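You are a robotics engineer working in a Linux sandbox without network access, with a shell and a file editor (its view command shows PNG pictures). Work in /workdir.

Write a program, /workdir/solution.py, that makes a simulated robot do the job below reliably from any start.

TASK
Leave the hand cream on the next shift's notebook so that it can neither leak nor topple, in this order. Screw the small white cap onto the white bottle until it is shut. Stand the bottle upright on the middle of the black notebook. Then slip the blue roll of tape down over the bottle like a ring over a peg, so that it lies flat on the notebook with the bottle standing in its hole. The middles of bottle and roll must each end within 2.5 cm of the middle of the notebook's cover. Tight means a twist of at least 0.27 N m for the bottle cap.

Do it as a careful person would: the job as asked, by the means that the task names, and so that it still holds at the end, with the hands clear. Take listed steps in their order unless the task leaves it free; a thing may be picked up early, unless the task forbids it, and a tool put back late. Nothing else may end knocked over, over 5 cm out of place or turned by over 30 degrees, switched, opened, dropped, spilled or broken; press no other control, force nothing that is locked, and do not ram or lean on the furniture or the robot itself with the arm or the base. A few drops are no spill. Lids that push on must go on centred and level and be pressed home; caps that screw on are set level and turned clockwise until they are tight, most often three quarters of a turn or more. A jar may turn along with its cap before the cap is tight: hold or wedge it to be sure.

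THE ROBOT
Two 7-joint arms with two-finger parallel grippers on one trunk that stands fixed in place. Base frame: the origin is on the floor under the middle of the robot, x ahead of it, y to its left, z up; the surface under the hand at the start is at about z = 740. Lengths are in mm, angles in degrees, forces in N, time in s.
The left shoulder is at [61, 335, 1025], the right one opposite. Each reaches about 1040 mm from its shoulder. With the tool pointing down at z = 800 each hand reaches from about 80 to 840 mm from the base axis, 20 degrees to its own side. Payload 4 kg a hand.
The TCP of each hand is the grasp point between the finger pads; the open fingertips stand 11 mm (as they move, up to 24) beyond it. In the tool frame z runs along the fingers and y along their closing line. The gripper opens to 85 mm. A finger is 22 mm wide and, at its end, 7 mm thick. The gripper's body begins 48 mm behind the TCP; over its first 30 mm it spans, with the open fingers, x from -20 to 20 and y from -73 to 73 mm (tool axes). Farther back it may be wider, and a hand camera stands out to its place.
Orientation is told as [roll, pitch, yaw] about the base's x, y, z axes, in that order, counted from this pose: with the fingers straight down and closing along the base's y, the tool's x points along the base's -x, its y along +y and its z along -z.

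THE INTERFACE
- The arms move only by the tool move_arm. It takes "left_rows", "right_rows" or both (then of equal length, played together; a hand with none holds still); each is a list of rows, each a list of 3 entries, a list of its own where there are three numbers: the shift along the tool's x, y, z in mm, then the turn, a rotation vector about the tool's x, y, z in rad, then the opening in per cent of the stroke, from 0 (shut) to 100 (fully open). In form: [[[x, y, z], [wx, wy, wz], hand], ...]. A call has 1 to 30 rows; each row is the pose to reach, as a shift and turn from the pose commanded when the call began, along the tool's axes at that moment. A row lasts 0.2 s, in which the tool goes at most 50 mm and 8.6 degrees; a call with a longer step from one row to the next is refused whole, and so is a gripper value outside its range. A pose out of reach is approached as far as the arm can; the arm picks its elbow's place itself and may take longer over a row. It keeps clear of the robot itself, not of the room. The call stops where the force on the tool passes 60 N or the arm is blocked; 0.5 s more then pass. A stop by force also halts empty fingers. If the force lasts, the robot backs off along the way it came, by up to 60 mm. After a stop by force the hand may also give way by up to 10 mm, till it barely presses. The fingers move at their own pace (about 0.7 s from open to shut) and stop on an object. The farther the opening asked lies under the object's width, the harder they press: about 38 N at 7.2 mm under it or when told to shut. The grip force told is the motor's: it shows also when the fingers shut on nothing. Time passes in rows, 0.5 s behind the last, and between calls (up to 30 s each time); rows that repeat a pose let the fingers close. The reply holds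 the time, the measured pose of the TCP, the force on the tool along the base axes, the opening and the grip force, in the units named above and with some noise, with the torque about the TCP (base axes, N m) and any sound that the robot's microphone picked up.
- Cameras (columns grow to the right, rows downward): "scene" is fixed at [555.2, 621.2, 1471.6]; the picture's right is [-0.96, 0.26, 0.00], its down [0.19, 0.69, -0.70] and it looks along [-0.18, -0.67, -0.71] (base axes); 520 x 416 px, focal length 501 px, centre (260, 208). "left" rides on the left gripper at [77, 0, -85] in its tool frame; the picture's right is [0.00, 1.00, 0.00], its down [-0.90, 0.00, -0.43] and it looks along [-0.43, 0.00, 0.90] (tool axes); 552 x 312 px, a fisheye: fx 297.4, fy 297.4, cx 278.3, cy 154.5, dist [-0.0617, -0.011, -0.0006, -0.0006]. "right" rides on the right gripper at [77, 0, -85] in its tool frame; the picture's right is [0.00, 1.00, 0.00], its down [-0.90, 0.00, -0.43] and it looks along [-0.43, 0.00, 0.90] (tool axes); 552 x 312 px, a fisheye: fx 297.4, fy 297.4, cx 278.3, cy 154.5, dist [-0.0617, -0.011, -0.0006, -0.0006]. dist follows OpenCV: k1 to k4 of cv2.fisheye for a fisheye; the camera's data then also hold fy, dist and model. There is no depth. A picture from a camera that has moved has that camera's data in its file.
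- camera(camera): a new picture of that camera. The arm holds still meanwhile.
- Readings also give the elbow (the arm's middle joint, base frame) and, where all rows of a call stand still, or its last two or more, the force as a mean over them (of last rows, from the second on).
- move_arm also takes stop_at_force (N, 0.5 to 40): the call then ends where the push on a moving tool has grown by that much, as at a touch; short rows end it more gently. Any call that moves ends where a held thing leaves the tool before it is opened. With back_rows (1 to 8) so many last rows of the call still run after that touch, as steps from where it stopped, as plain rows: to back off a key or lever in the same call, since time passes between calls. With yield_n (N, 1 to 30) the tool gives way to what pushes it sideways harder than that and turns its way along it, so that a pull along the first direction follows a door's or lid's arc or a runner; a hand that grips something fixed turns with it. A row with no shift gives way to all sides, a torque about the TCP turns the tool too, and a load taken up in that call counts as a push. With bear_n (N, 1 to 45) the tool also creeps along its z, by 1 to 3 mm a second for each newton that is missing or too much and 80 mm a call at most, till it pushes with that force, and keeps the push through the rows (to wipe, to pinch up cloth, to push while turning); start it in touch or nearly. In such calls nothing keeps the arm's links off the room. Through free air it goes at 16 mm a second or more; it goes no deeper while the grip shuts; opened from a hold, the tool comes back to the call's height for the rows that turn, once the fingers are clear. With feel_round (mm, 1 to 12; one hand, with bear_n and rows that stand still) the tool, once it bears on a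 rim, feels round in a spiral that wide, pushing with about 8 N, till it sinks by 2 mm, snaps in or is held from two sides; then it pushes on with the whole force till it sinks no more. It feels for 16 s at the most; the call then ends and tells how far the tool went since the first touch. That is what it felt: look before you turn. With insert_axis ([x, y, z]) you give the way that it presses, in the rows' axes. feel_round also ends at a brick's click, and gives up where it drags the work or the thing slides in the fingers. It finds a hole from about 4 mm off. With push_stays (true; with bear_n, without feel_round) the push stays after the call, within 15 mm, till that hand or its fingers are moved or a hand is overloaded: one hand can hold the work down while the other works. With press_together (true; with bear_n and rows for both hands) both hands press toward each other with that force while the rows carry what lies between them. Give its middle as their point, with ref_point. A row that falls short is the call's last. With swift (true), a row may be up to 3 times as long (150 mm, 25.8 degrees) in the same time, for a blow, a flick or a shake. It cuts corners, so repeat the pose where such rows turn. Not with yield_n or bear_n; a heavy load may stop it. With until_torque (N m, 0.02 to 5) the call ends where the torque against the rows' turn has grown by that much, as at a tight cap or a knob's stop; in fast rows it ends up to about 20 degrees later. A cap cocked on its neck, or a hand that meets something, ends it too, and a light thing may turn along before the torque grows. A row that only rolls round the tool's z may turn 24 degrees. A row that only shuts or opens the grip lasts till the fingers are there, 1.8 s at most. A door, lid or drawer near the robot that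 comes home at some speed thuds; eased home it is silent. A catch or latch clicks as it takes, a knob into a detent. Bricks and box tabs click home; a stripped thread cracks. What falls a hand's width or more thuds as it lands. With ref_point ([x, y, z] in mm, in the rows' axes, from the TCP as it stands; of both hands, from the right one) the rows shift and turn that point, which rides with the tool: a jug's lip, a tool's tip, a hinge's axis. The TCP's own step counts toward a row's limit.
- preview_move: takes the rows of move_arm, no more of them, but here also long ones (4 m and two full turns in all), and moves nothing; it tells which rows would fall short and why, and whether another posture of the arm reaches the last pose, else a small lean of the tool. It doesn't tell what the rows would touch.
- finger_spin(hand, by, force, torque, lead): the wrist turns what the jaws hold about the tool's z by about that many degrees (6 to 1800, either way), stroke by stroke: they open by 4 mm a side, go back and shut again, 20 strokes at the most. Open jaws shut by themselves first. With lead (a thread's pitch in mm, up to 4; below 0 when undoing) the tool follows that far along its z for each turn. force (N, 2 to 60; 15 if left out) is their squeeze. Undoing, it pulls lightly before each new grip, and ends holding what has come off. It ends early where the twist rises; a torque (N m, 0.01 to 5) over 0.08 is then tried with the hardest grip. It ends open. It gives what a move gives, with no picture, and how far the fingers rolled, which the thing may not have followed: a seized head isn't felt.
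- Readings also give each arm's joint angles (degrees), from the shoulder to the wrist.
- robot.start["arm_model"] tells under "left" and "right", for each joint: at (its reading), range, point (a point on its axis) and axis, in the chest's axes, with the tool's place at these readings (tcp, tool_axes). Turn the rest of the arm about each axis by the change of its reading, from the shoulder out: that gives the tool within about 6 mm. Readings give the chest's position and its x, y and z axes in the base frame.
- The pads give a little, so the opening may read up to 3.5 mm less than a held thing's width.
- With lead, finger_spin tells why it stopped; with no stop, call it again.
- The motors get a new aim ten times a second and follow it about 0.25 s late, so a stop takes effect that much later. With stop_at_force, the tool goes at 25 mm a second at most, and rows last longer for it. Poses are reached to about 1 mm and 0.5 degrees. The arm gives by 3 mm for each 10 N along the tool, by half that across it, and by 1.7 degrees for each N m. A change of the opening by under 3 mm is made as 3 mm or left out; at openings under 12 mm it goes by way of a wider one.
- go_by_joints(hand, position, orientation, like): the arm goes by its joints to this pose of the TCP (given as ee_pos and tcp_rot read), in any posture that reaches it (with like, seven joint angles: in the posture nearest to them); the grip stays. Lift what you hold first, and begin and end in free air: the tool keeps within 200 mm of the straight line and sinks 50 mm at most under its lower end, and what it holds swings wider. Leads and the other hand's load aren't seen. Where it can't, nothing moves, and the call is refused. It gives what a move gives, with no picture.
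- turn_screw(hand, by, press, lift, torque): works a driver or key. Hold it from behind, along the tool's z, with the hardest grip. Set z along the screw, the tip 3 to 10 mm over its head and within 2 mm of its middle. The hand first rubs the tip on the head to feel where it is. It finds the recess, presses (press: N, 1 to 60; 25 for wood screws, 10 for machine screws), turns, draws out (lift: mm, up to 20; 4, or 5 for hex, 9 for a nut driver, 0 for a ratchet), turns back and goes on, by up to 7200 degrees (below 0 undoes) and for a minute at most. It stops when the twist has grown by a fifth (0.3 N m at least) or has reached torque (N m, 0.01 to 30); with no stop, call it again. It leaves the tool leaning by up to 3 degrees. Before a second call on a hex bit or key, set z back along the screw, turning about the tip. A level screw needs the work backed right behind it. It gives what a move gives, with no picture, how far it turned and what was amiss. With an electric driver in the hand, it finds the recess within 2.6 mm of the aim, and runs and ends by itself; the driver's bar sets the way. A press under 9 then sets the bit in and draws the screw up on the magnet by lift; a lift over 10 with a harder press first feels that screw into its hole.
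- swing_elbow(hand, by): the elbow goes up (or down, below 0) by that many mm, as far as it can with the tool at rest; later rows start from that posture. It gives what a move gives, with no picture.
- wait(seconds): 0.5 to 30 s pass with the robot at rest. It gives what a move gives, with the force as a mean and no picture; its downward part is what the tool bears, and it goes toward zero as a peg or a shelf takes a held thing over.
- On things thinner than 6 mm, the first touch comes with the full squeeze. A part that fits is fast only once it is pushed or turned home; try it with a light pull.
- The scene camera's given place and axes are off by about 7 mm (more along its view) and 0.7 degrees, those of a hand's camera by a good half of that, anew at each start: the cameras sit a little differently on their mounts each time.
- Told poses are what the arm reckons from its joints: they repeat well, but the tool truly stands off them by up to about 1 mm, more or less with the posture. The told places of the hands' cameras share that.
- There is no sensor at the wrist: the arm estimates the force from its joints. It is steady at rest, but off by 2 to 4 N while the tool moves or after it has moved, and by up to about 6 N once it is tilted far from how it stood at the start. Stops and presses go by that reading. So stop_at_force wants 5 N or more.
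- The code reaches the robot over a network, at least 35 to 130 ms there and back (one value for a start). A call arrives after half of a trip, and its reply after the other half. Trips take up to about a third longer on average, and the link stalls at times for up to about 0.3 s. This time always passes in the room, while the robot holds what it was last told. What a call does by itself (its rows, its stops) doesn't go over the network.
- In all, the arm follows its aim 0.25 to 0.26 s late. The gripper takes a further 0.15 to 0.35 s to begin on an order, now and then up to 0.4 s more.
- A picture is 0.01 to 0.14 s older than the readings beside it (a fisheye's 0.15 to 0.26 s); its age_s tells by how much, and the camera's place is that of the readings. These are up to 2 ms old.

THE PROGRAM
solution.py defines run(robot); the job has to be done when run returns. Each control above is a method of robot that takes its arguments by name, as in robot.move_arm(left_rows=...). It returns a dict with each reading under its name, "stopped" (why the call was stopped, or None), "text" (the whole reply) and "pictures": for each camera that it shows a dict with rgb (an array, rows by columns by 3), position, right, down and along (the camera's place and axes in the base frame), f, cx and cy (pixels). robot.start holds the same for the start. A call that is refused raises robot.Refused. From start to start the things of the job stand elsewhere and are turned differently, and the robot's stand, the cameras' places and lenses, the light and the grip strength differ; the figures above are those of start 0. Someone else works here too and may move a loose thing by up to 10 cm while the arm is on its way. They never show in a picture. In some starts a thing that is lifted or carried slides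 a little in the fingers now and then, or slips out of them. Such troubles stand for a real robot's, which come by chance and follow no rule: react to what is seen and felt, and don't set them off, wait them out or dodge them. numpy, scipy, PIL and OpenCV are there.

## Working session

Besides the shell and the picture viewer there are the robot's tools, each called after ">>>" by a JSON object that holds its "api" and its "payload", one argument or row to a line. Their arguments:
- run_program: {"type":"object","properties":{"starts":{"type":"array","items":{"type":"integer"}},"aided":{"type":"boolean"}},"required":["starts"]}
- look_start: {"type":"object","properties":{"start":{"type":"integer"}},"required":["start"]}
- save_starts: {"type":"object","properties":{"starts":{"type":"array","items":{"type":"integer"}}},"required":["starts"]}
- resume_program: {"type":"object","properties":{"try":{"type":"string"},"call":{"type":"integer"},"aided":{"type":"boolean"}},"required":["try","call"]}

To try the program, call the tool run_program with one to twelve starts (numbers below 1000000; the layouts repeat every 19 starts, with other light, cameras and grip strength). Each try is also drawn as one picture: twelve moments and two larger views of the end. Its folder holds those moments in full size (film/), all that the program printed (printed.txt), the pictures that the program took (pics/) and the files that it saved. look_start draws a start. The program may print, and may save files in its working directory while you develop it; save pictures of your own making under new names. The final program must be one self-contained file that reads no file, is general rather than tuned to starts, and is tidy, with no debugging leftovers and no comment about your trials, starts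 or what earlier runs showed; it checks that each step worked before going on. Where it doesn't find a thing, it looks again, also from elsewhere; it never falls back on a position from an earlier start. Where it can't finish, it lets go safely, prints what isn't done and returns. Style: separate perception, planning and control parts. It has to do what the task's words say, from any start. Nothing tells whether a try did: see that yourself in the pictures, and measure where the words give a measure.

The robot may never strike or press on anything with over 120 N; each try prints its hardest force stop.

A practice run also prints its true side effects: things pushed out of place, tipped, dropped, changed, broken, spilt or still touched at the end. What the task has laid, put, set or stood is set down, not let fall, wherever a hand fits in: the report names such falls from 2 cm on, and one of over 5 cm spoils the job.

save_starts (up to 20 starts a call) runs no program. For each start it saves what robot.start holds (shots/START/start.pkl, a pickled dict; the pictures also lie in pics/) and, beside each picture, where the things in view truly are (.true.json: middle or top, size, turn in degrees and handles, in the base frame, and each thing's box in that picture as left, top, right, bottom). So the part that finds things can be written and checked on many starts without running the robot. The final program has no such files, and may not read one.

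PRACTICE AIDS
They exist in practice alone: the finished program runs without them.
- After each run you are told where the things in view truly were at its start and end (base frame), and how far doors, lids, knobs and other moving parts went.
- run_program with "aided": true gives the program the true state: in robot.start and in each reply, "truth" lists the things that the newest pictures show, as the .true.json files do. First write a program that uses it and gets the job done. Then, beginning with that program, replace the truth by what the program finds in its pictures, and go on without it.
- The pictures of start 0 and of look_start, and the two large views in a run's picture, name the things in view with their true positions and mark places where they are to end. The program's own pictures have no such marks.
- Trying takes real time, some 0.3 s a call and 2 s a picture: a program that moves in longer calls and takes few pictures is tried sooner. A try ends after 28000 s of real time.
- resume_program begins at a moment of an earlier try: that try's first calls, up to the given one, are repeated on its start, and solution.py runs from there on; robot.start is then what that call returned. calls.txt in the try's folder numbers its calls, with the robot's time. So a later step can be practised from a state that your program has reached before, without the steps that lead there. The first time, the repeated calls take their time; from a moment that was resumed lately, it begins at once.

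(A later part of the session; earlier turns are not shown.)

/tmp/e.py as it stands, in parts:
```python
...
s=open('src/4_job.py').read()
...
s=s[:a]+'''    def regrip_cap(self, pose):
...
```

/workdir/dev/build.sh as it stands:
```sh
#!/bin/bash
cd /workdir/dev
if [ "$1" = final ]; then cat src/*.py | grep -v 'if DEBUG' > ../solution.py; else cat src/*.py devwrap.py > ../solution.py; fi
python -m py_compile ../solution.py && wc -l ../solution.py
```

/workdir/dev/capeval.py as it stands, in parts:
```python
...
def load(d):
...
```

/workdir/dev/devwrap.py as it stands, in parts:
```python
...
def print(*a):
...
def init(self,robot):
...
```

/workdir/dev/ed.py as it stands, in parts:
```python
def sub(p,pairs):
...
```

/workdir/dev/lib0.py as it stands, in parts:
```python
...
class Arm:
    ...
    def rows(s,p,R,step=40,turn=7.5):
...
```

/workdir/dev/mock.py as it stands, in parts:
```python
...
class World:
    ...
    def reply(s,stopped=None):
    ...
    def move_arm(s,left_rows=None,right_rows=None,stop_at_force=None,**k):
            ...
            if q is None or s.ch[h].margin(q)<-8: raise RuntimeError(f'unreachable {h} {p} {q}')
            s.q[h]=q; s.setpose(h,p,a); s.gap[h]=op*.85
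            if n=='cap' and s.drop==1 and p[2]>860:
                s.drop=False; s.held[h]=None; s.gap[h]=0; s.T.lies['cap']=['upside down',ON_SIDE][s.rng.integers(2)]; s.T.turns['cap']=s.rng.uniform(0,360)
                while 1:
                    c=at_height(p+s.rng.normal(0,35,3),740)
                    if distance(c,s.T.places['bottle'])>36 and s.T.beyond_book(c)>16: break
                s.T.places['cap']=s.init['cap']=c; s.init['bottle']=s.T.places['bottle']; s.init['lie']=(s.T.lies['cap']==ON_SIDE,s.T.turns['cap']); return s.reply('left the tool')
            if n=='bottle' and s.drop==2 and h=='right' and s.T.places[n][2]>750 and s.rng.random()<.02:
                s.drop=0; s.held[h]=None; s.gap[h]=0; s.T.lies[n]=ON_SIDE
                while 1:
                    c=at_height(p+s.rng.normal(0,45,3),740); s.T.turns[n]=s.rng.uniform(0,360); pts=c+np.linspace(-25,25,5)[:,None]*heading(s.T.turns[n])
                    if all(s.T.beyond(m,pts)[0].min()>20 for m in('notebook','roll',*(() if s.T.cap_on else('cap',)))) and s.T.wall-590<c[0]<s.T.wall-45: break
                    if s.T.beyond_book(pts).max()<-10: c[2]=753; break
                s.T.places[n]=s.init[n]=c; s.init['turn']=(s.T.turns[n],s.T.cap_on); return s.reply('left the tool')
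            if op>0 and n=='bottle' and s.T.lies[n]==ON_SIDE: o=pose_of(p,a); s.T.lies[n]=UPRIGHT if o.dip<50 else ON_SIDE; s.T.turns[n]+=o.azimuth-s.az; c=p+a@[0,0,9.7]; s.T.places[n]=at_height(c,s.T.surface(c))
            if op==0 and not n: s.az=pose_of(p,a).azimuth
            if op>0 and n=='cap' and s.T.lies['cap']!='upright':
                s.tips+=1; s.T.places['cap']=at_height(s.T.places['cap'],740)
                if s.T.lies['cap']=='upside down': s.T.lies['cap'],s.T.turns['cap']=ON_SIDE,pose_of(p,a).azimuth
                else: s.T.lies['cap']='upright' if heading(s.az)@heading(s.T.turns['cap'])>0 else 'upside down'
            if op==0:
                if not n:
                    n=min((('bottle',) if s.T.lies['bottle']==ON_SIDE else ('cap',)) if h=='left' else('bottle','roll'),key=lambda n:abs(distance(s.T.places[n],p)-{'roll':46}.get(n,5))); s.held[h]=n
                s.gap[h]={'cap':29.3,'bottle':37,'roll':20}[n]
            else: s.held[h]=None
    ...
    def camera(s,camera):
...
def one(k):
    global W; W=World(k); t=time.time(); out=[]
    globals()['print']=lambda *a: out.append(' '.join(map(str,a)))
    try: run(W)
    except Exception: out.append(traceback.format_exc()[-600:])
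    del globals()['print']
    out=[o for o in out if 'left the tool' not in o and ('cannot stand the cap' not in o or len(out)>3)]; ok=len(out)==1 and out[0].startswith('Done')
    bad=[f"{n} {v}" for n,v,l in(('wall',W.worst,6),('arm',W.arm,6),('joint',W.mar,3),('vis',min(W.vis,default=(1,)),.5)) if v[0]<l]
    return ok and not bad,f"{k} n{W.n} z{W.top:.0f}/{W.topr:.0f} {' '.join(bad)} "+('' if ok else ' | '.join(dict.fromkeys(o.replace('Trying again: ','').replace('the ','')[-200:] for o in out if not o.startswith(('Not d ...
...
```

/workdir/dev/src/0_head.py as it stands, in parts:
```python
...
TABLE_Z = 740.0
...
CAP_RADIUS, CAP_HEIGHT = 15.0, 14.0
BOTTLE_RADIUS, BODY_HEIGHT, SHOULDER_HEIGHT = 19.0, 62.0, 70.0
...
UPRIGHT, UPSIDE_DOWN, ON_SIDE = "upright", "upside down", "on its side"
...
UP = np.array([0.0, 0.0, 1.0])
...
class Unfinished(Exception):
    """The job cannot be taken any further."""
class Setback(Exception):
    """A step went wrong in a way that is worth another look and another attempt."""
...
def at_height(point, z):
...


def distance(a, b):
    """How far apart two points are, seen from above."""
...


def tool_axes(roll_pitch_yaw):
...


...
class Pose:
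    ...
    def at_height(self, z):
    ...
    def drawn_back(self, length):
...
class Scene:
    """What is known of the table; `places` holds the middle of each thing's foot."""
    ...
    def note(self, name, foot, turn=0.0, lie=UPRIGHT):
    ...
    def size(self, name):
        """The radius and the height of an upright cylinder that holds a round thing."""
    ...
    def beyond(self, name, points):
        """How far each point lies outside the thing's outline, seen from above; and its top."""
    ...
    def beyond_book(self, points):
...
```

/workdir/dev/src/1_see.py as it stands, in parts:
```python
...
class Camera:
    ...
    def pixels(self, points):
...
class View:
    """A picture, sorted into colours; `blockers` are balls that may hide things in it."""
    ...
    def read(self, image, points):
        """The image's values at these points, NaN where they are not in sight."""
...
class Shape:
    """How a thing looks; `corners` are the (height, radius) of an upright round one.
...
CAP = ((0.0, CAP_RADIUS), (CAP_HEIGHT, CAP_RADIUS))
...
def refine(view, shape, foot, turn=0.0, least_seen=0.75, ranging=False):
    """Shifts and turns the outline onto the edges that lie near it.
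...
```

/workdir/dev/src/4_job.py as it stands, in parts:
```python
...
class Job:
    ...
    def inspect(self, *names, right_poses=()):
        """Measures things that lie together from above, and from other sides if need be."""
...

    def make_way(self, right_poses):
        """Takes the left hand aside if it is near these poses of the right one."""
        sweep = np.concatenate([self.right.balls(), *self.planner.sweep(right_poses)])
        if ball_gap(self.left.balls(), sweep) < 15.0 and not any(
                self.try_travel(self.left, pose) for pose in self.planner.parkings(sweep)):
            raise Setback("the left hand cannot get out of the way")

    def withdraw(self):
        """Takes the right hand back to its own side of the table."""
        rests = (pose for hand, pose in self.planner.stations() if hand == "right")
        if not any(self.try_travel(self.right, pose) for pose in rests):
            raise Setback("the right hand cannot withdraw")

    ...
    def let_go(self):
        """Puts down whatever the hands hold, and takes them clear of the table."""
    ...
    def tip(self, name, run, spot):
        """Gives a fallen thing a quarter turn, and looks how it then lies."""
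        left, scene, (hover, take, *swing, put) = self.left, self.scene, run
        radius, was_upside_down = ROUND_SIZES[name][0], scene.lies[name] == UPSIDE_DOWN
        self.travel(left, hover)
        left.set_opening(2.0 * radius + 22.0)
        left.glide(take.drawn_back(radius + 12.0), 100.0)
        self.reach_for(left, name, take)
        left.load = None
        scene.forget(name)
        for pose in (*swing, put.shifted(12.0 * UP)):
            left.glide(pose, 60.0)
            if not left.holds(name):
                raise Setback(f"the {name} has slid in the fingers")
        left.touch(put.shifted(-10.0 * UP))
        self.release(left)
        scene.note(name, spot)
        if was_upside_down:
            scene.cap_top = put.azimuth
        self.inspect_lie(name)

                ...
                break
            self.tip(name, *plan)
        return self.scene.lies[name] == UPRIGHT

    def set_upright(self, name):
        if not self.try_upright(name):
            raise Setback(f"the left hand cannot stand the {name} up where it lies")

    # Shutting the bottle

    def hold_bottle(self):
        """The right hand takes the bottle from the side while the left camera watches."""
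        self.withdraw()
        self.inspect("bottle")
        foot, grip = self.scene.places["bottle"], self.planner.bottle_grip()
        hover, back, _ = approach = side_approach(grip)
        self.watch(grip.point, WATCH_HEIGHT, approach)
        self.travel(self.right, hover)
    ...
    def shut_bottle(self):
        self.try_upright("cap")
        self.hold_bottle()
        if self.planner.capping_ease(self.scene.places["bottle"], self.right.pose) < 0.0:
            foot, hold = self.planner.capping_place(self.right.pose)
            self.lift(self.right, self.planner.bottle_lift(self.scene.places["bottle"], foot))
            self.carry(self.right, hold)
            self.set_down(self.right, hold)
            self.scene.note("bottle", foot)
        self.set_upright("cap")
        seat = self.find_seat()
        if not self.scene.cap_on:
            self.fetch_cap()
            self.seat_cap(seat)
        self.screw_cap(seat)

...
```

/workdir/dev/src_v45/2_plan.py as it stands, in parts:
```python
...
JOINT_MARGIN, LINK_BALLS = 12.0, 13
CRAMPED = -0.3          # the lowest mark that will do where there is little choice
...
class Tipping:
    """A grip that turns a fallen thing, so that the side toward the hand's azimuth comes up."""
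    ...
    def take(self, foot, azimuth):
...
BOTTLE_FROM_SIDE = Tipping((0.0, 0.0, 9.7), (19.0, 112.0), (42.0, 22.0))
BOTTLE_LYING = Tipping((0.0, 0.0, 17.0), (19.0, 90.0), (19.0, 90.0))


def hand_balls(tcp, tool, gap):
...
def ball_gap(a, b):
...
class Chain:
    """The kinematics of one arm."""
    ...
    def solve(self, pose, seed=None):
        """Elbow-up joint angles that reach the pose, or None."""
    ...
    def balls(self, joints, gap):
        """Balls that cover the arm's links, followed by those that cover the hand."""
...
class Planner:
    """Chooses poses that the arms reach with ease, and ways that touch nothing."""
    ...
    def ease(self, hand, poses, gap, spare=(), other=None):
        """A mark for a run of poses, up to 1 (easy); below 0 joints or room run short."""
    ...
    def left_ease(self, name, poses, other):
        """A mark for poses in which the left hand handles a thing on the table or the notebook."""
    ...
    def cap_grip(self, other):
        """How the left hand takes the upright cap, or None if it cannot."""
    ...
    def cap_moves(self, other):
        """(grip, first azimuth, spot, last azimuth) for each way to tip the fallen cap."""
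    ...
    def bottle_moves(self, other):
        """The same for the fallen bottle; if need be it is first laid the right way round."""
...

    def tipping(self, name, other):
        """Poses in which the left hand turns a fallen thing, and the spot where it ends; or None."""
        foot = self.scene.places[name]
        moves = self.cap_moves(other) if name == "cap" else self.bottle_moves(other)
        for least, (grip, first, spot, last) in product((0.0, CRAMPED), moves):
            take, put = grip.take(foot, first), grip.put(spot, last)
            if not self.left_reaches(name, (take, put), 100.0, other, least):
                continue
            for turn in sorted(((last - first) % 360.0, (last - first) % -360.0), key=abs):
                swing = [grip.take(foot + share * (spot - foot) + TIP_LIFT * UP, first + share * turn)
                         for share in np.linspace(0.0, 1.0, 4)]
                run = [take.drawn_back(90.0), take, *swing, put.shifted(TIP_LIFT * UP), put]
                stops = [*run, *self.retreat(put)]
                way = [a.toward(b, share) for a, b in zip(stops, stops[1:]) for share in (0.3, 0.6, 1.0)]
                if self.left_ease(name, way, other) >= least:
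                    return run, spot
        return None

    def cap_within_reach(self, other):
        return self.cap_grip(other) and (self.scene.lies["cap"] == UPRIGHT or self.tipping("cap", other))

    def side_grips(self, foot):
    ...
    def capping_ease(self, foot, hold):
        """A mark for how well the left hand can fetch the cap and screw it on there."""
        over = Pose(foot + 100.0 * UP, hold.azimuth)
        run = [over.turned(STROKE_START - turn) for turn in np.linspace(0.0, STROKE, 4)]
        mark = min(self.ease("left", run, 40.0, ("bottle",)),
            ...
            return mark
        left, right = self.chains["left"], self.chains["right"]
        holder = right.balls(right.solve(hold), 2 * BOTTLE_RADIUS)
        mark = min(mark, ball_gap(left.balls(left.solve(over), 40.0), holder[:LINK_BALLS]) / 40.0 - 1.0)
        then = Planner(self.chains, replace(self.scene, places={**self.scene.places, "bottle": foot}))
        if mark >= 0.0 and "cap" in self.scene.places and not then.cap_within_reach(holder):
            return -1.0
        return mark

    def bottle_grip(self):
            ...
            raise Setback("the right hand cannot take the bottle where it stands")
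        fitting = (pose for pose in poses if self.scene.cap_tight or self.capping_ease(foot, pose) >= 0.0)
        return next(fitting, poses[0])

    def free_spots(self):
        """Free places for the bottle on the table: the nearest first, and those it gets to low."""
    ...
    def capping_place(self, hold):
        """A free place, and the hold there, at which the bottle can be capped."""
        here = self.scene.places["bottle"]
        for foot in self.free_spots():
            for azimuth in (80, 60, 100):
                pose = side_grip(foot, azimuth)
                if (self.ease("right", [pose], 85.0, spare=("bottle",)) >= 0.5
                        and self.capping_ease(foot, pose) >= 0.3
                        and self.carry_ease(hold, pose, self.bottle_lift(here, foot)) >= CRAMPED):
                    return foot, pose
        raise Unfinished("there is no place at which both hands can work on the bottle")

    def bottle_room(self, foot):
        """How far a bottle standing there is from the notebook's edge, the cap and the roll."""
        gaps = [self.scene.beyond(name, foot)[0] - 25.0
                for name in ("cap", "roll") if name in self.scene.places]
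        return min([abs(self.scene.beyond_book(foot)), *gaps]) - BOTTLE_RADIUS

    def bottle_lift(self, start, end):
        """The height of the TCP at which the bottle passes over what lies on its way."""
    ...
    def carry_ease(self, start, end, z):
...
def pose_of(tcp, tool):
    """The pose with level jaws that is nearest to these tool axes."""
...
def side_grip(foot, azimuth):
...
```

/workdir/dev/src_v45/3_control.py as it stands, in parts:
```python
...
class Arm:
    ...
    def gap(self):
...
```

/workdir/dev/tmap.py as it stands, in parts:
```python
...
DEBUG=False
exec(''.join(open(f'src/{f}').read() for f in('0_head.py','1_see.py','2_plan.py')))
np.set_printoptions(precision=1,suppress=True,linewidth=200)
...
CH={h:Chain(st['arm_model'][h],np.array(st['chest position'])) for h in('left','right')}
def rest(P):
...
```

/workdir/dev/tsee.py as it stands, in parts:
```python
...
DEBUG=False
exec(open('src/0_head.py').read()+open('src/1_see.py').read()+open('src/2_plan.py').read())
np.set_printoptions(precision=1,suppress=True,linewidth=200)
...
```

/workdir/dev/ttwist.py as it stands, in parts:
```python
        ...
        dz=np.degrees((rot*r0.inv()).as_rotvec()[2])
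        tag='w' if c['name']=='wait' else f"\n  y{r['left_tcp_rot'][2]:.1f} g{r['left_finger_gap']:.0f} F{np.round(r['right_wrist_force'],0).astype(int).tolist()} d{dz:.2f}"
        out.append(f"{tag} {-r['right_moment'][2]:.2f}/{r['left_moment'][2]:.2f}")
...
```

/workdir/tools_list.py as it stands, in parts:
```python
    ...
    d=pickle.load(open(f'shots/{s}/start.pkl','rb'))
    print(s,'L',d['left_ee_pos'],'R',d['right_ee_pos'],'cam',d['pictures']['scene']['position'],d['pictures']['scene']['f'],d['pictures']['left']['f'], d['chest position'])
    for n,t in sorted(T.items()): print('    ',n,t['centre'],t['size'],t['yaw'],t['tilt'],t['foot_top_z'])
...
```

```bash
cd /workdir/dev; export OMP_NUM_THREADS=1 OPENBLAS_NUM_THREADS=1; python - <<'E'
from ed import sub
sub('src/2_plan.py',[
('''BOTTLE_LYING = Tipping((0.0, 0.0, 17.0), (19.0, 90.0), (19.0, 90.0))
''','''BOTTLE_LYING = Tipping((0.0, 0.0, 17.0), (19.0, 90.0), (19.0, 90.0))
CAP_AS_IT_LIES = (((0.0, 0.0, 19.2), 90.0), ((-4.0, 0.0, 22.3), 62.0))  # its middle and the dip
'''),
('''    def tipping(self, name, other):
        """Poses in which the left hand turns a fallen thing, and the spot where it ends; or None."""
        foot = self.scene.places[name]
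        moves = self.cap_moves(other) if name == "cap" else self.bottle_moves(other)
''','''    def cap_shifts(self, other):
        """The same for taking the cap, as it lies, to where the left hand works with ease."""
        foot, height, firsts = self.scene.places["cap"], self.scene.size("cap")[1] / 2.0, range(-120, 151, 30)
        if self.scene.lies["cap"] == ON_SIDE:
            firsts = self.scene.turns["cap"] + np.array([0, 180, -15, 15, 165, 195])
        spots = [np.array([self.scene.wall - back, y, TABLE_Z])
                 for y, back in product((240, 160, 320, 400), (300, 370, 230))]
        spots = [spot for spot in spots
                 if all(self.scene.beyond(name, spot)[0] > 90.0 for name in self.scene.places)]
        for (middle, dip), first in product(CAP_AS_IT_LIES, firsts):
            grip = Tipping(middle, (height, dip), (height, dip))
            if self.left_ease("cap", [grip.take(foot, first)], other) >= CRAMPED:
                yield from product([grip], [first], spots, (first, 70, -70))

    def tipping(self, name, other):
        return self.handling(name, self.cap_moves(other) if name == "cap" else self.bottle_moves(other), other)

    def handling(self, name, moves, other):
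        """The left hand's poses for the first of the moves that it can make, and its spot; or None."""
        foot = self.scene.places[name]
'''),
('''                         for share in np.linspace(0.0, 1.0, 4)]
                run = [take.drawn_back(90.0)''','''                         for share in np.linspace(0.0, 1.0, 4 + int(distance(foot, spot) / 150.0))]
                run = [take.drawn_back(90.0)'''),
('''    def cap_within_reach(self, other):
        return self.cap_grip(other) and (self.scene.lies["cap"] == UPRIGHT or self.tipping("cap", other))
''','''    def cap_within_reach(self, foot, hold):
        """Whether the left hand can fetch the cap while the right one holds the bottle there."""
        if self.scene.cap_on:
            return True
        then = Planner(self.chains, replace(self.scene, places={**self.scene.places, "bottle": foot}))
        holder = self.holder(hold)
        return then.cap_grip(holder) and (self.scene.lies["cap"] == UPRIGHT or then.tipping("cap", holder))

    def holder(self, hold):
        """Balls that cover the right arm as it holds the bottle."""
        chain = self.chains["right"]
        return chain.balls(chain.solve(hold), 2 * BOTTLE_RADIUS)
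'''),
('''        """A mark for how well the left hand can fetch the cap and screw it on there."""''',
 '''        """A mark for how well the left hand can screw the cap on there."""'''),
('''        left, right = self.chains["left"], self.chains["right"]
        holder = right.balls(right.solve(hold), 2 * BOTTLE_RADIUS)
        mark = min(mark, ball_gap(left.balls(left.solve(over), 40.0), holder[:LINK_BALLS]) / 40.0 - 1.0)
        then = Planner(self.chains, replace(self.scene, places={**self.scene.places, "bottle": foot}))
        if mark >= 0.0 and "cap" in self.scene.places and not then.cap_within_reach(holder):
            return -1.0
        return mark
''','''        left, links = self.chains["left"], self.holder(hold)[:LINK_BALLS]
        return min(mark, ball_gap(left.balls(left.solve(over), 40.0), links) / 40.0 - 1.0)

    def can_cap(self, foot, hold):
        return self.capping_ease(foot, hold) >= 0.0 and self.cap_within_reach(foot, hold)
'''),
('''if self.scene.cap_tight or self.capping_ease(foot, pose) >= 0.0)''','''if self.scene.cap_tight or self.can_cap(foot, pose))'''),
('''        """A free place, and the hold there, at which the bottle can be capped."""
        here = self.scene.places["bottle"]
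        for foot in self.free_spots():
            for azimuth in (80, 60, 100):
                pose = side_grip(foot, azimuth)
                if (self.ease("right", [pose], 85.0, spare=("bottle",)) >= 0.5
                        and self.capping_ease(foot, pose) >= 0.3
                        and self.carry_ease(hold, pose, self.bottle_lift(here, foot)) >= CRAMPED):
                    return foot, pose
        raise Unfinished("there is no place at which both hands can work on the bottle")
''','''        """A free place, and the hold there, at which the bottle can be capped.

        If the cap is out of reach with each of them, it is one that leaves room round the cap.
        """
        here, roomy = self.scene.places["bottle"], []
        for foot, azimuth in product(self.free_spots(), (80, 60, 100)):
            pose = side_grip(foot, azimuth)
            if (self.ease("right", [pose], 85.0, spare=("bottle",)) >= 0.5
                    and self.capping_ease(foot, pose) >= 0.3
                    and self.carry_ease(hold, pose, self.bottle_lift(here, foot)) >= CRAMPED):
                if self.cap_within_reach(foot, pose):
                    return foot, pose
                if distance(foot, self.scene.places["cap"]) > 160.0:
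                    roomy.append((foot, pose))
        if not roomy:
            raise Unfinished("there is no place at which both hands can work on the bottle")
        return roomy[0]
''')])
sub('src/4_job.py',[
('''        """Gives a fallen thing a quarter turn, and looks how it then lies."""''','''        """Turns or shifts a fallen thing with the left hand, and looks how it then lies."""'''),
('''    # Shutting the bottle
''','''    def bring_cap_nearer(self):
        self.let_go()
        self.withdraw()
        self.inspect("cap")
        other = self.right.balls()
        plan = self.planner.handling("cap", self.planner.cap_shifts(other), other)
        if plan is None:
            raise Unfinished("the cap lies out of the left hand's reach")
        self.tip("cap", *plan)

    # Shutting the bottle
'''),
('''        if self.planner.capping_ease(self.scene.places["bottle"], self.right.pose) < 0.0:
''','''        if not self.planner.can_cap(self.scene.places["bottle"], self.right.pose):
'''),
('''            self.scene.note("bottle", foot)
        self.set_upright("cap")
''','''            self.scene.note("bottle", foot)
            if not self.planner.cap_within_reach(foot, hold):
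                self.bring_cap_nearer()
                raise Setback("the cap had to be brought nearer first")
        self.set_upright("cap")
''')])
sub('mock.py',[("""            if n=='bottle' and s.drop==2""","""            if n=='cap' and s.drop==3 and p[2]>860:
                s.drop=False; s.held[h]=None; s.gap[h]=0; s.T.lies['cap']=['upside down',ON_SIDE,UPRIGHT][s.rng.integers(3)]; s.T.turns['cap']=s.rng.uniform(0,360)
                while 1:
                    c=at_height(s.T.places['bottle']+s.rng.normal(0,110,3)+[0,-50,0],740)
                    if distance(c,s.T.places['bottle'])>36 and s.T.beyond_book(c)>16 and s.T.beyond('roll',c)[0]>16 and s.T.wall-590<c[0]<s.T.wall-16: break
                s.T.places['cap']=s.init['cap']=c; s.init['bottle']=s.T.places['bottle']; s.init['lie']=(['upside down',ON_SIDE,UPRIGHT].index(s.T.lies['cap']),s.T.turns['cap']); return s.reply('left the tool')
            if n=='bottle' and s.drop==2"""),
("""if op==0 and not n: s.az=pose_of(p,a).azimuth""","""if op==0 and not n: s.az=pose_of(p,a).azimuth; s.dip=pose_of(p,a).dip"""),
("""            if op>0 and n=='cap' and s.T.lies['cap']!='upright':""","""            if op>0 and n=='cap' and s.T.lies['cap']!='upright' and abs(pose_of(p,a).dip-s.dip)<10:
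                s.T.places['cap']=at_height(s.T.places['cap'],740); s.T.turns['cap']+=pose_of(p,a).azimuth-s.az
            elif op>0 and n=='cap' and s.T.lies['cap']!='upright':"""),
("""if 'left the tool' not in o and""","""if 'left the tool' not in o and ('brought nearer' not in o or len(out)>3) and""")])
E
cat > tmap2.py <<'E'
from tmap import *
sc=Scene(814.); P=Planner(CH,sc); other=rest(P)
print('      '+' '.join(f'{y:5d}' for y in range(-400,601,100)))
for x in (230,300,380,460,540,620,700,760):
    row=[]
    for y in range(-400,601,100):
        f=np.array([x,y,740.]); sc.note('cap',f); g=P.handling('cap',P.cap_shifts(other),other); n=0
        for t in (0,45,90,135):
            sc.note('cap',f,float(t),ON_SIDE); n+=bool(g) and P.handling('cap',P.cap_shifts(other),other) is not None
        row.append(f"  {round(g[0][1].dip) if g else '..'}{n}")
    print(f'{x:5d} '+' '.join(row),flush=True)
E
time timeout 550 python tmap2.py
```

```text
       -400  -300  -200  -100     0   100   200   300   400   500   600
  230   622   904   904   904   904   624   623   ..0   622   623   904
  300   623   904   904   904   904   904   624   623   623   624   904
  380   621   624   904   904   904   904   904   904   904   904   904
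  460   ..0   623   904   904   904   904   904   904   904   904   904
  540   ..0   622   624   904   904   904   904   904   904   904   904
  620   ..0   622   623   624   904   904   904   904   904   904   904
  700   ..0   ..0   623   624   624   904   904   904   904   904   904
  760   ..0   ..0   ..0   622   623   623   623   623   623   623   623
real	0m57.234s
user	0m57.066s
sys	0m0.064s
```

```bash
cd /workdir/dev; export OMP_NUM_THREADS=1 OPENBLAS_NUM_THREADS=1; time FALL=3 timeout 570 python mock.py 0 38
```

```text
9 n70 z1060/1309  Stopping: cap lies out of left hand's reach. b459,190 n483,-123 r643,-383 c277,212 l1,103
11 n83 z1040/1471  Stopping: cap lies out of left hand's reach. b619,200 n329,-18 r515,-425 c754,94 l0,180
13 n71 z1041/1379  Stopping: cap lies out of left hand's reach. b635,149 n646,-21 r459,-341 c740,107 l2,308
14 n75 z1045/1450  Stopping: cap lies out of left hand's reach. b624,337 n395,-10 r471,-274 c761,291 l0,130
25 n65 z1041/1342  Stopping: cap lies out of left hand's reach. b475,-14 n693,-170 r632,-363 c417,-314 l1,0
31 n194 z1062/1455  right hand cannot withdraw. | Done: cap is tight, bottle stands 0 mm and roll lies 9 mm from notebook's middle. b467,354 n566,2 r674,-350 c534,197 l1,24
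37 n93 z1054/1288  Stopping: cap lies out of left hand's reach. b379,240 n428,49 r573,-358 c234,262 l0,238
bad 7 of 38
real	3m55.221s
user	5m58.973s
sys	0m0.174s
```

```bash
cd /workdir/dev; export OMP_NUM_THREADS=1 OPENBLAS_NUM_THREADS=1; cat > /tmp/m31.py <<'E'
import os,sys; os.environ['FALL']='3'; sys.path.insert(0,'.')
import mock, builtins, traceback, inspect
from mock import *
tt=Job.travel
def travel(self,arm,goal):
    w='>'.join(f.function for f in inspect.stack(0)[::-1] if f.frame.f_locals.get('self').__class__ is Job and f.function not in('work','travel','try_travel'))
    try: tt(self,arm,goal); builtins.print(mock.W.n,w,arm.hand,goal.point,round(goal.azimuth),round(goal.dip))
    except NoWay as e: builtins.print('  NOWAY',w,e,'R',self.right.tcp,self.right.joints,'L',self.left.tcp); raise
Job.travel=travel
print(one(int(sys.argv[1])))
E
python /tmp/m31.py 31 | tail -42 | cut -c1-230
```

```text
14 shut_bottle>hold_bottle>withdraw><genexpr> right [ 439. -350. 1000.] 90 55
16 shut_bottle>hold_bottle>inspect>watch><genexpr> left [468. 361. 905.] 80 90
17 shut_bottle>hold_bottle>watch><genexpr> left [463. 359. 946.] 80 90
24 shut_bottle>hold_bottle right [394. 293. 887.] 40 22
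29 shut_bottle>find_seat left [467. 354. 888.] 40 90
32 shut_bottle>fetch_cap left [481. 215. 876.] -40 90
  NOWAY search>withdraw><genexpr> the right hand has no clear way to [ 439. -350. 1000.] R [403. 300. 900.] [ 63.  52. -18. 103. -46. -56.  31.] L [481. 215. 900.]
  NOWAY search>withdraw><genexpr> the right hand has no clear way to [ 439. -520. 1000.] R [403. 300. 900.] [ 63.  52. -18. 103. -46. -56.  31.] L [481. 215. 900.]
  NOWAY search>withdraw><genexpr> the right hand does not reach [ 439. -430. 1000.] R [403. 300. 900.] [ 63.  52. -18. 103. -46. -56.  31.] L [481. 215. 900.]
  NOWAY search>withdraw><genexpr> the right hand has no clear way to [ 439. -400. 1000.] R [403. 300. 900.] [ 63.  52. -18. 103. -46. -56.  31.] L [481. 215. 900.]
  NOWAY search>withdraw><genexpr> the right hand has no clear way to [ 439. -180. 1000.] R [403. 300. 900.] [ 63.  52. -18. 103. -46. -56.  31.] L [481. 215. 900.]
  NOWAY search>withdraw><genexpr> the right hand has no clear way to [ 439. -350. 1000.] R [403. 300. 900.] [ 63.  52. -18. 103. -46. -56.  31.] L [481. 215. 900.]
  NOWAY search>withdraw><genexpr> the right hand has no clear way to [ 439. -520. 1000.] R [403. 300. 900.] [ 63.  52. -18. 103. -46. -56.  31.] L [481. 215. 900.]
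  NOWAY search>withdraw><genexpr> the right hand does not reach [ 439. -430. 1000.] R [403. 300. 900.] [ 63.  52. -18. 103. -46. -56.  31.] L [481. 215. 900.]
  NOWAY search>withdraw><genexpr> the right hand has no clear way to [ 439. -400. 1000.] R [403. 300. 900.] [ 63.  52. -18. 103. -46. -56.  31.] L [481. 215. 900.]
  NOWAY search>withdraw><genexpr> the right hand has no clear way to [ 439. -180. 1000.] R [403. 300. 900.] [ 63.  52. -18. 103. -46. -56.  31.] L [481. 215. 900.]
  NOWAY search>withdraw><genexpr> the right hand has no clear way to [ 439. -350. 1000.] R [403. 300. 900.] [ 63.  52. -18. 103. -46. -56.  31.] L [481. 215. 900.]
  NOWAY search>withdraw><genexpr> the right hand has no clear way to [ 439. -520. 1000.] R [403. 300. 900.] [ 63.  52. -18. 103. -46. -56.  31.] L [481. 215. 900.]
  NOWAY search>withdraw><genexpr> the right hand does not reach [ 439. -430. 1000.] R [403. 300. 900.] [ 63.  52. -18. 103. -46. -56.  31.] L [481. 215. 900.]
50 search>withdraw><genexpr> right [ 439. -400. 1000.] 40 55
51 search left [ 439.  330. 1040.] 80 90
52 check_lies>withdraw><genexpr> right [ 439. -350. 1000.] 90 55
53 check_lies>inspect_lie>watch><genexpr> left [459. 311. 946.] 80 70
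53 check_lies>withdraw><genexpr> right [ 439. -350. 1000.] 90 55
54 check_lies>inspect_lie>watch><genexpr> left [526. 154. 874.] 80 70
56 shut_bottle>try_upright>tip left [553. 206. 861.] 24 100
76 shut_bottle>try_upright>tip>inspect_lie>watch><genexpr> left [526. 154. 874.] 80 70
76 shut_bottle>hold_bottle>withdraw><genexpr> right [ 439. -350. 1000.] 90 55
78 shut_bottle>hold_bottle>inspect>watch><genexpr> left [468. 361. 905.] 80 90
79 shut_bottle>hold_bottle>watch><genexpr> left [466. 357. 946.] 80 90
83 shut_bottle>hold_bottle right [434. 264. 887.] 70 22
89 shut_bottle>find_seat left [467. 354. 888.] 70 90
92 shut_bottle>fetch_cap left [531. 184. 876.] -60 90
101 shut_bottle>seat_cap>carry left [467. 354. 876.] 85 90
168 stand_bottle>inspect>watch><genexpr> left [572.  34. 975.] 80 90
175 stand_bottle>withdraw><genexpr> right [ 439. -350. 1000.] 90 55
175 stand_bottle>inspect>watch><genexpr> left [572.  34. 975.] 80 90
177 ring_bottle>make_way><genexpr> left [ 439.  200. 1020.] 80 90
178 ring_bottle>fetch_roll right [ 709. -379.  888.] 60 45
192 check_result>withdraw><genexpr> right [ 439. -350. 1000.] 90 55
194 check_result>inspect>watch><genexpr> left [572.  34. 975.] 80 90
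(False, "31 n194 z1062/1455  right hand cannot withdraw. | Done: cap is tight, bottle stands 0 mm and roll lies 9 mm from notebook's middle. b467,354 n566,2 r674,-350 c534,197 l1,24")
```

```bash
cd /workdir/dev; export OMP_NUM_THREADS=1 OPENBLAS_NUM_THREADS=1; time timeout 570 python mock.py 0 19 v | cut -c1-100
```

```text
0 n127 z1041/1309   b334,25 n646,-131 r345,-479 c510,270
1 n147 z1078/1403   b309,143 n684,-209 r363,-224 c560,220
2 n133 z1052/1475   b362,358 n645,110 r403,-449 c510,320
3 n121 z1041/1481   b462,147 n576,-96 r452,-526 c510,220
4 n114 z1040/1445   b501,98 n682,80 r522,-245 c510,270
5 n134 z1041/1461   b594,236 n456,-220 r282,-300 c510,270
6 n115 z1041/1342   b475,-14 n693,-170 r632,-363 c560,220
7 n123 z1040/1348   b722,257 n541,-43 r701,-358 c560,320
8 n130 z1094/1670   b474,-51 n677,98 r245,-209 c510,270
9 n126 z1060/1309   b459,190 n483,-123 r643,-383 c510,270
10 n142 z1077/1163   b288,132 n628,-217 r333,-299 c510,220
11 n138 z1040/1471   b583,300 n329,-18 r515,-425 c510,220
12 n130 z1062/1455   b467,354 n566,2 r674,-350 c510,270
13 n109 z1041/1379   b635,149 n646,-21 r459,-341 c510,320
14 n134 z1045/1450   b624,337 n395,-10 r471,-274 c510,320
15 n131 z1040/1484   b369,365 n461,-15 r525,-410 c560,320
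16 n125 z1041/1472   b547,223 n550,-72 r428,-436 c510,320
17 n110 z1079/1373   b555,148 n650,-17 r682,-333 c560,320
18 n138 z1054/1288   b210,80 n428,49 r573,-358 c510,220
bad 0 of 19
real	0m12.880s
user	0m23.559s
sys	0m0.079s
```

```bash
cd /workdir/dev; export OMP_NUM_THREADS=1 OPENBLAS_NUM_THREADS=1; python - <<'E'
from ed import sub
sub('src/4_job.py',[
('''    def make_way(self, right_poses):
        """Takes the left hand aside if it is near these poses of the right one."""
        sweep = np.concatenate([self.right.balls(), *self.planner.sweep(right_poses)])
''','''    def make_way(self, right_poses=(), room=0.0):
        """Takes the left hand aside if it is near the right one, or near these poses of it."""
        sweep = np.concatenate([self.right.balls(), *self.planner.sweep(right_poses)]) + [0, 0, 0, room]
'''),
('''            raise Setback("the right hand cannot withdraw")''','''            self.make_way(room=100.0)
            raise Setback("the right hand found no way to withdraw")''')])
E
python /tmp/m31.py 31 | grep -v "no clear way\|not reach" | sed -n '7,11p;$p' | cut -c1-230; time FALL=3 timeout 500 python mock.py 38 80
```

```text
14 calibrate left [515. 208. 850.] 260 90
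14 shut_bottle>hold_bottle>withdraw><genexpr> right [ 439. -350. 1000.] 90 55
16 shut_bottle>hold_bottle>inspect>watch><genexpr> left [468. 361. 905.] 80 90
17 shut_bottle>hold_bottle>watch><genexpr> left [463. 359. 946.] 80 90
24 shut_bottle>hold_bottle right [394. 293. 887.] 40 22
(False, "31 n195 z1062/1455  right hand found no way to withdraw. | Done: cap is tight, bottle stands 0 mm and roll lies 9 mm from notebook's middle. b467,354 n566,2 r674,-350 c534,197 l1,24")
69 n78 z1062/1455  Stopping: cap lies out of left hand's reach. b467,354 n566,2 r586,-337 c760,195 l0,190
bad 1 of 42
real	5m18.288s
user	9m3.133s
sys	0m0.250s
```

```bash
cd /workdir/dev; export OMP_NUM_THREADS=1 OPENBLAS_NUM_THREADS=1; cat prank_flip.py; ./build.sh; cat resume_120.py >> ../solution.py; python -m py_compile ../solution.py
```

```text
_shut=Job.shut_bottle; FLIPPED=[]
def shut(self):
    if not FLIPPED:
        FLIPPED.append(1); self.withdraw(); self.scene.lies['cap']=UPSIDE_DOWN; self.scene.maybe_fallen.add('cap')
    _shut(self)
Job.shut_bottle=shut
1819 ../solution.py
```

>>> {"api": "resume_program", "payload": {
  "try": "022_start120",
  "call": 57,
  "aided": true
}}

```text
start 120: the program ran to its end; ended at 1995 s after 962 calls; force stops 0; side effects: none; picture: runs/025_start120/film.png
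truly, at the start (base frame, mm): hand cream bottle middle [475.0, -14.0, 781.0], turned -89.0 degrees; notebook middle [693.0, -170.0, 746.0], turned 99.0 degrees; masking tape middle [632.0, -363.0, 752.0], turned 58.0 degrees; bottle cap middle [560.0, 220.0, 747.0], turned 90.0 degrees
truly, at the end (base frame, mm): hand cream bottle middle [574.0, 81.0, 781.0], turned -71.0 degrees; notebook middle [693.0, -170.0, 746.0], turned 99.0 degrees; masking tape middle [632.0, -363.0, 752.0], turned 58.0 degrees; bottle cap middle [480.0, -82.0, 747.0], turned 6.0 degrees
Trying again: the bottle has slid in the fingers.
Trying again: the left hand was stopped in row 6 (left hand): the held thing left the tool; the commanded pose
Trying again: the bottle has slid in the fingers.
Trying again: the cap does not lie in the fingers as it should.
Trying again: the cap does not lie in the fingers as it should.
Trying again: the cap does not lie in the fingers as it should.
Trying again: the cap does not lie in the fingers as it should.
Trying again: the cap does not lie in the fingers as it should.
Trying again: the cap does not lie in the fingers as it should.
Trying again: the cap does not lie in the fingers as it should.
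Trying again: the cap does not lie in the fingers as it should.
Trying again: the cap does not lie in the fingers as it should.
Trying again: the cap does not lie in the fingers as it should.
Trying again: the cap does not lie in the fingers as it should.
Trying again: the cap does not lie in the fingers as it should.
Trying again: the cap does not lie in the fingers as it should.
Trying again: the cap does not lie in the fingers as it should.
Trying again: the cap does not lie in the fingers as it should.
Trying again: the cap does not lie in the fingers as it should.
Trying again: the cap does not lie in the fingers as it should.
Stopping: there were too many setbacks.
Not done: the cap is not screwed tight; the bottle does not stand on the middle of the notebook; the roll does not lie round the bottle.
SUM calls 962 pics 218 time 1995.3 wall 814.0 mount [-0.5 -1.   2.5  0.  -0.   0.1] [ 2.2 -1.9 -5.4  0.   0.   0. ]
```

```bash
cd /workdir/dev; export OMP_NUM_THREADS=1 OPENBLAS_NUM_THREADS=1; grep -n "Trying\|      T cap\|PIC.*fetch_cap" ../runs/025_start120/log.txt | head -34 | cut -c1-130; cat sheet.py
```

```text
50:Trying again: the bottle has slid in the fingers.
147:Trying again: the left hand was stopped in row 6 (left hand): the held thing left the tool; the commanded pose is now the meas
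182:      T cap [473.0, -92.0, 777.0] tilt 180 yaw -121.0
184:      T cap [473.0, -92.0, 785.0] tilt 92 yaw -66.0
186:      T cap [473.0, -91.0, 767.0] tilt 92 yaw -66.0
188:      T cap [474.0, -91.0, 755.0] tilt 92 yaw -66.0
190:      T cap [478.0, -96.0, 755.0] tilt 90 yaw -40.0
210:      T cap [478.0, -94.0, 756.0] tilt 88 yaw -40.0
212:      T cap [478.0, -94.0, 786.0] tilt 88 yaw -40.0
215:      T cap [478.0, -94.0, 782.0] tilt 22 yaw 9.0
217:      T cap [478.0, -94.0, 764.0] tilt 23 yaw 9.0
219:      T cap [478.0, -94.0, 752.0] tilt 23 yaw 9.0
221:      T cap [477.0, -95.0, 747.0] tilt 0 yaw 12.0
293:Trying again: the bottle has slid in the fingers.
331:217 PIC 52 left shut_bottle>fetch_cap>measure>look>view
334:219 PIC 53 left shut_bottle>fetch_cap>measure>look>view
339:223 PIC 54 left shut_bottle>fetch_cap>lift>load_seen>view
341:Trying again: the cap does not lie in the fingers as it should.
392:262 PIC 62 left shut_bottle>fetch_cap>measure>look>view
395:264 PIC 63 left shut_bottle>fetch_cap>measure>look>view
400:268 PIC 64 left shut_bottle>fetch_cap>lift>load_seen>view
402:Trying again: the cap does not lie in the fingers as it should.
453:307 PIC 72 left shut_bottle>fetch_cap>measure>look>view
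456:309 PIC 73 left shut_bottle>fetch_cap>measure>look>view
461:313 PIC 74 left shut_bottle>fetch_cap>lift>load_seen>view
463:Trying again: the cap does not lie in the fingers as it should.
513:351 PIC 82 left shut_bottle>fetch_cap>measure>look>view
516:353 PIC 83 left shut_bottle>fetch_cap>measure>look>view
521:357 PIC 84 left shut_bottle>fetch_cap>lift>load_seen>view
523:Trying again: the cap does not lie in the fingers as it should.
573:395 PIC 92 left shut_bottle>fetch_cap>measure>look>view
576:397 PIC 93 left shut_bottle>fetch_cap>measure>look>view
581:401 PIC 94 left shut_bottle>fetch_cap>lift>load_seen>view
583:Trying again: the cap does not lie in the fingers as it should.
import sys,pickle,numpy as np,cv2
from PIL import Image
def sheet(items,out='/tmp/h.png',cols=3,size=(552,312)):
    W=np.zeros((size[1]*((len(items)+cols-1)//cols),size[0]*cols,3),np.uint8)
    for i,(im,t) in enumerate(items):
        im=cv2.resize(np.ascontiguousarray(im),size) if im.shape[:2]!=size[::-1] else np.ascontiguousarray(im).copy()
        cv2.putText(im,t,(4,14),0,0.5,(255,0,0),1)
        W[size[1]*(i//cols):size[1]*(i//cols+1),size[0]*(i%cols):size[0]*(i%cols+1)]=im
    Image.fromarray(W).save(out)
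if __name__=='__main__':
    S=pickle.load(open(f'../runs/{sys.argv[1]}/shots.pkl','rb')); a,b=int(sys.argv[2]),int(sys.argv[3])
    sheet([(s['pic']['rgb'],f"{i} {s['tag']}") for i,s in list(enumerate(S))[a:b]],sys.argv[4] if len(sys.argv)>4 else '/tmp/h.png')
```

```bash
cd /workdir/dev; export OMP_NUM_THREADS=1 OPENBLAS_NUM_THREADS=1; sed -n '325,345p' ../runs/025_start120/log.txt | sed -E "s/ q \[[^]]*\]//" | cut -c1-200; python sheet.py 025_start120 49 55
```

```text
211 shut_bottle>fetch_cap>travel go l 495.2 [573.9, 79.5, 1028.4] [0.1, -0.1, -80.0] F [1.0, -0.8, -0.3] gap 85.2  
212 shut_bottle>fetch_cap>travel go l 500.7 [548.8, 18.3, 1028.3] [0.0, 0.0, 179.9] F [0.6, -1.1, 1.6] gap 85.2  
213 shut_bottle>fetch_cap>travel go l 506.1 [515.4, -40.2, 1029.0] [-0.2, -0.1, 80.0] F [0.4, 0.3, 0.6] gap 85.2  
214 shut_bottle>fetch_cap>travel go l 511.5 [475.9, -94.1, 1028.4] [0.0, 0.0, -19.9] F [1.5, -0.9, -0.3] gap 85.2  
215 shut_bottle>fetch_cap>travel go l 513.5 [476.2, -94.1, 876.0] [0.0, 0.0, -19.9] F [0.6, -0.4, 1.9] gap 85.2  
216 shut_bottle>fetch_cap mo l 514.6 [476.2, -94.2, 876.2] [0.0, 0.0, -19.9] F [0.6, -0.3, 1.8] gap 52.4  
217 PIC 52 left shut_bottle>fetch_cap>measure>look>view
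    note cap [476.2 -94.2 740. ] err [-0.8  0.8]
218 shut_bottle>fetch_cap mo l 517.1 [475.7, -93.9, 800.5] [0.0, 0.0, -19.9] F [1.4, 0.4, 1.6] gap 52.4  
219 PIC 53 left shut_bottle>fetch_cap>measure>look>view
    note cap [476.7 -94.  740. ] err [-0.3  1. ]
220 shut_bottle>fetch_cap mo l 518.4 [476.7, -93.7, 788.3] [0.0, 0.0, -19.9] F [-0.6, -0.3, 1.8] gap 52.4  
221 shut_bottle>fetch_cap>reach_for mo l 520.4 [476.4, -94.2, 765.9] [0.0, 0.0, -19.9] F [0.6, -0.7, 1.5] gap 52.4  
222 shut_bottle>fetch_cap>reach_for>grip mo l 522.3 [476.3, -94.1, 766.0] [0.0, 0.0, -19.9] F [0.6, -0.7, 1.3] gap 29.1  
223 PIC 54 left shut_bottle>fetch_cap>lift>load_seen>view
track cap [-15.5   1.1   0. ] 0.46
Trying again: the cap does not lie in the fingers as it should.
    note cap [476.7 -94.  740. ] err [-0.3  1. ]
224 let_go>release mo l 523.7 [476.3, -94.1, 766.0] [0.0, 0.0, -19.9] F [0.7, -0.7, 1.4] gap 54.2  
225 let_go>release mo l 526.0 [477.2, -94.3, 822.5] [-0.1, 0.0, -19.9] F [1.6, -1.0, 0.1] gap 54.2  
226 let_go>release mo l 527.8 [476.4, -93.7, 899.8] [0.0, 0.0, -19.9] F [0.7, -0.3, 0.7] gap 54.2  
```

View /tmp/h.png

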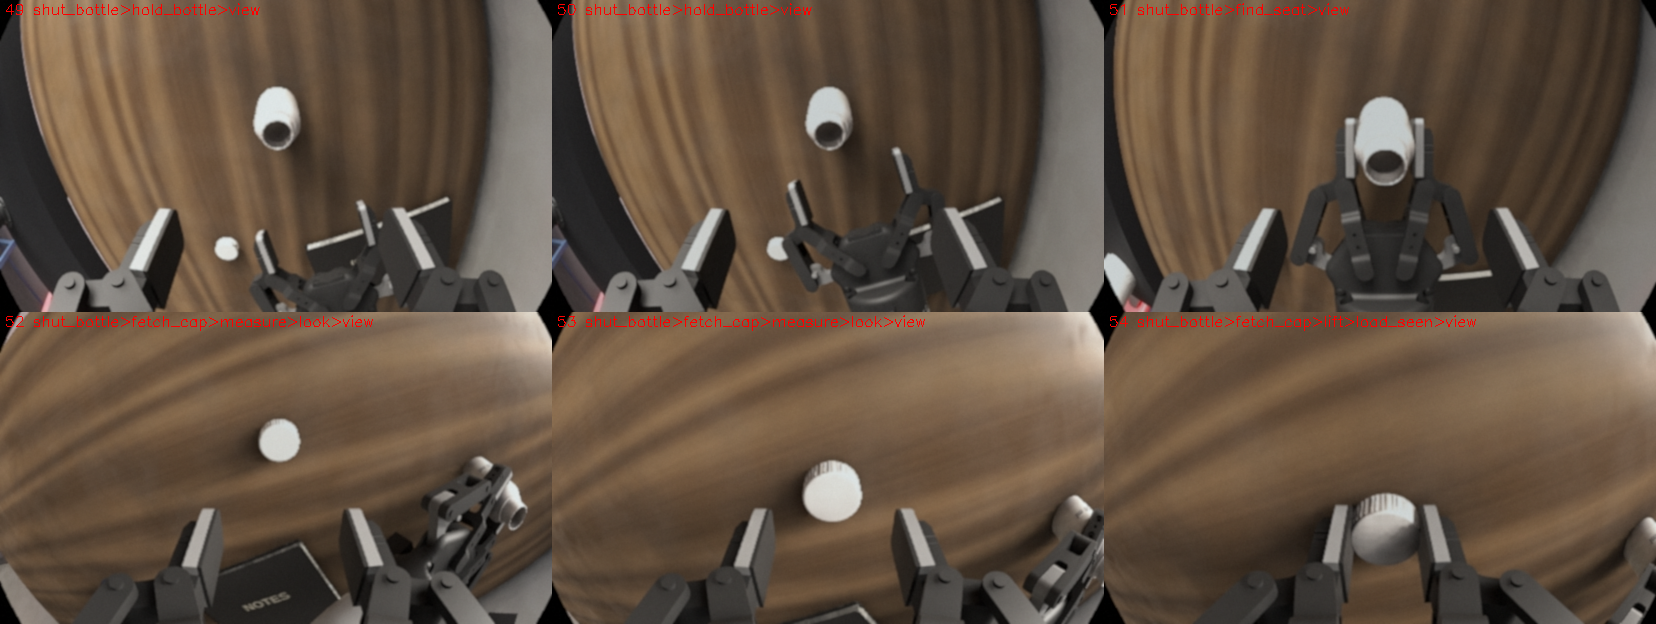

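```bash
cd /workdir/dev; export OMP_NUM_THREADS=1 OPENBLAS_NUM_THREADS=1; cat > heldset.py <<'E'
import pickle,os,sys,warnings,numpy as np,collections
warnings.simplefilter('ignore')
DEBUG=False
exec(''.join(open(f'src/{f}').read() for f in('0_head.py','1_see.py','2_plan.py')))
st=pickle.load(open('../shots/0/start.pkl','rb'))
CH={h:Chain(st['arm_model'][h],np.array(st['chest position'])) for h in('left','right')}
out=[]
for r in sorted(os.listdir('../runs')):
    if r<'009' or not os.path.exists(f'../runs/{r}/shots.pkl'): continue
    k=0
    for i,s in enumerate(pickle.load(open(f'../runs/{r}/shots.pkl','rb'))):
        if s['hand']!='left' or 'load_seen' not in s['tag']: continue
        k+=1
        if k>8: break
        b=np.concatenate([CH[h].balls(np.array(s['read'][h+'_joint angles']),s['read'][h+'_finger_gap']) for h in CH])
        out.append(dict(run=r,i=i,tag=s['tag'],pic=s['pic'],mount=s['mount'],balls=b,read=s['read'],truth=s['truth']))
print(len(out)); pickle.dump(out,open('/tmp/heldset.pkl','wb'))
E
python heldset.py; cat > heldeval.py <<'E'
import pickle,os,sys,warnings,numpy as np,collections
warnings.simplefilter('ignore')
DEBUG=False
exec(''.join(open(f'src/{f}').read() for f in('0_head.py','1_see.py')))
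D=pickle.load(open('/tmp/heldset.pkl','rb')); rows=[]; tiles=[]
for d in D:
    v=View(d['pic'],d['mount'],d['balls']); rd=d['read']; ax=tool_axes(rd['left_tcp_rot']); foot=np.array(rd['left_ee_pos'])-26.2*UP
    v.maps['mix']=0.5*v.maps['plain']+0.5*np.minimum(v.maps['light'],1.5)
    v.maps['mix2']=v.maps['plain']*(0.5+0.5*np.minimum(v.maps['light'],1.5))
    reach=6. if 'lift' in d['tag'] else 2.; res=[]
    for m in('light','plain','mix','mix2'):
        sh=Shape('white',m,5.,CAP,CAP_HEIGHT); sf=np.linspace(-reach,reach,2*math.ceil(reach/5/1.5)+1)
        f=max((refine(v,sh,foot+[x,y,0]) for x,y in product(sf,sf)),key=lambda f:f.support)
        res.append([*((f.foot-foot)@ax)[:2],f.support])
    rows.append(res); d['res']=res
    px=v.camera.pixels(foot+10*UP).astype(int); d['crop']=d['pic']['rgb'][px[1]-55:px[1]+55,px[0]-55:px[0]+55].copy()
R=np.array(rows); lift=np.array(['lift' in d['tag'] for d in D])
for j,m in enumerate(('light','plain','mix','mix2')):
    for nm,sel in(('lift',lift),('carry',~lift)):
        a=R[sel,j]; print(m,nm,len(a),'x',np.percentile(a[:,0],[2,25,50,75,98]).round(1),'y',np.percentile(a[:,1],[2,50,98]).round(1),'sup',np.percentile(a[:,2],[0,5,15,50]).round(2))
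o=np.argsort(R[:,0,2])[:36]
for k in o:
    d=D[k]; t=cv2.resize(d['crop'],(180,180))
    for j,r in enumerate(d['res']): cv2.putText(t,f"{r[0]:.1f} {r[1]:.1f} {r[2]:.2f}",(2,11+12*j),0,0.38,(255,255,0),1)
    cv2.putText(t,f"{d['run'][:3]}_{d['run'][9:]}:{d['i']}",(2,176),0,0.4,(0,255,255),1); tiles.append(t)
cv2.imwrite('/tmp/h.png',np.concatenate([np.concatenate(tiles[i:i+9],1) for i in range(0,36,9)])[...,::-1])
E
python heldeval.py
```

```text
154
light lift 96 x [-12.1  -0.4  -0.1   0.6  13.3] y [-10.3  -0.3   3.1] sup [0.34 0.37 0.52 0.81]
light carry 58 x [-4.9 -1.1 -0.4  0.1  1.5] y [-1.   0.2  1.5] sup [0.75 0.75 0.82 0.83]
plain lift 96 x [-16.   -0.9  -0.4   0.1   2. ] y [-2.7  0.5  6.9] sup [0.12 0.15 0.82 0.83]
plain carry 58 x [-8.3 -6.2 -4.7 -1.8 -1. ] y [-2.7  0.2  4. ] sup [0.   0.   0.   0.03]
mix lift 96 x [-12.8  -0.7  -0.2   0.3  11.5] y [-1.   0.4  4.8] sup [0.21 0.36 0.82 0.83]
mix carry 58 x [-4.9 -1.1 -0.5  0.1  1.5] y [-1.   0.2  1.5] sup [0.56 0.74 0.75 0.83]
mix2 lift 96 x [-12.8  -0.7  -0.2   0.3  11.3] y [-1.   0.5  5. ] sup [0.21 0.35 0.82 0.83]
mix2 carry 58 x [-4.9 -1.2 -0.5  0.1  1.5] y [-1.   0.3  1.6] sup [0.56 0.66 0.75 0.83]
```

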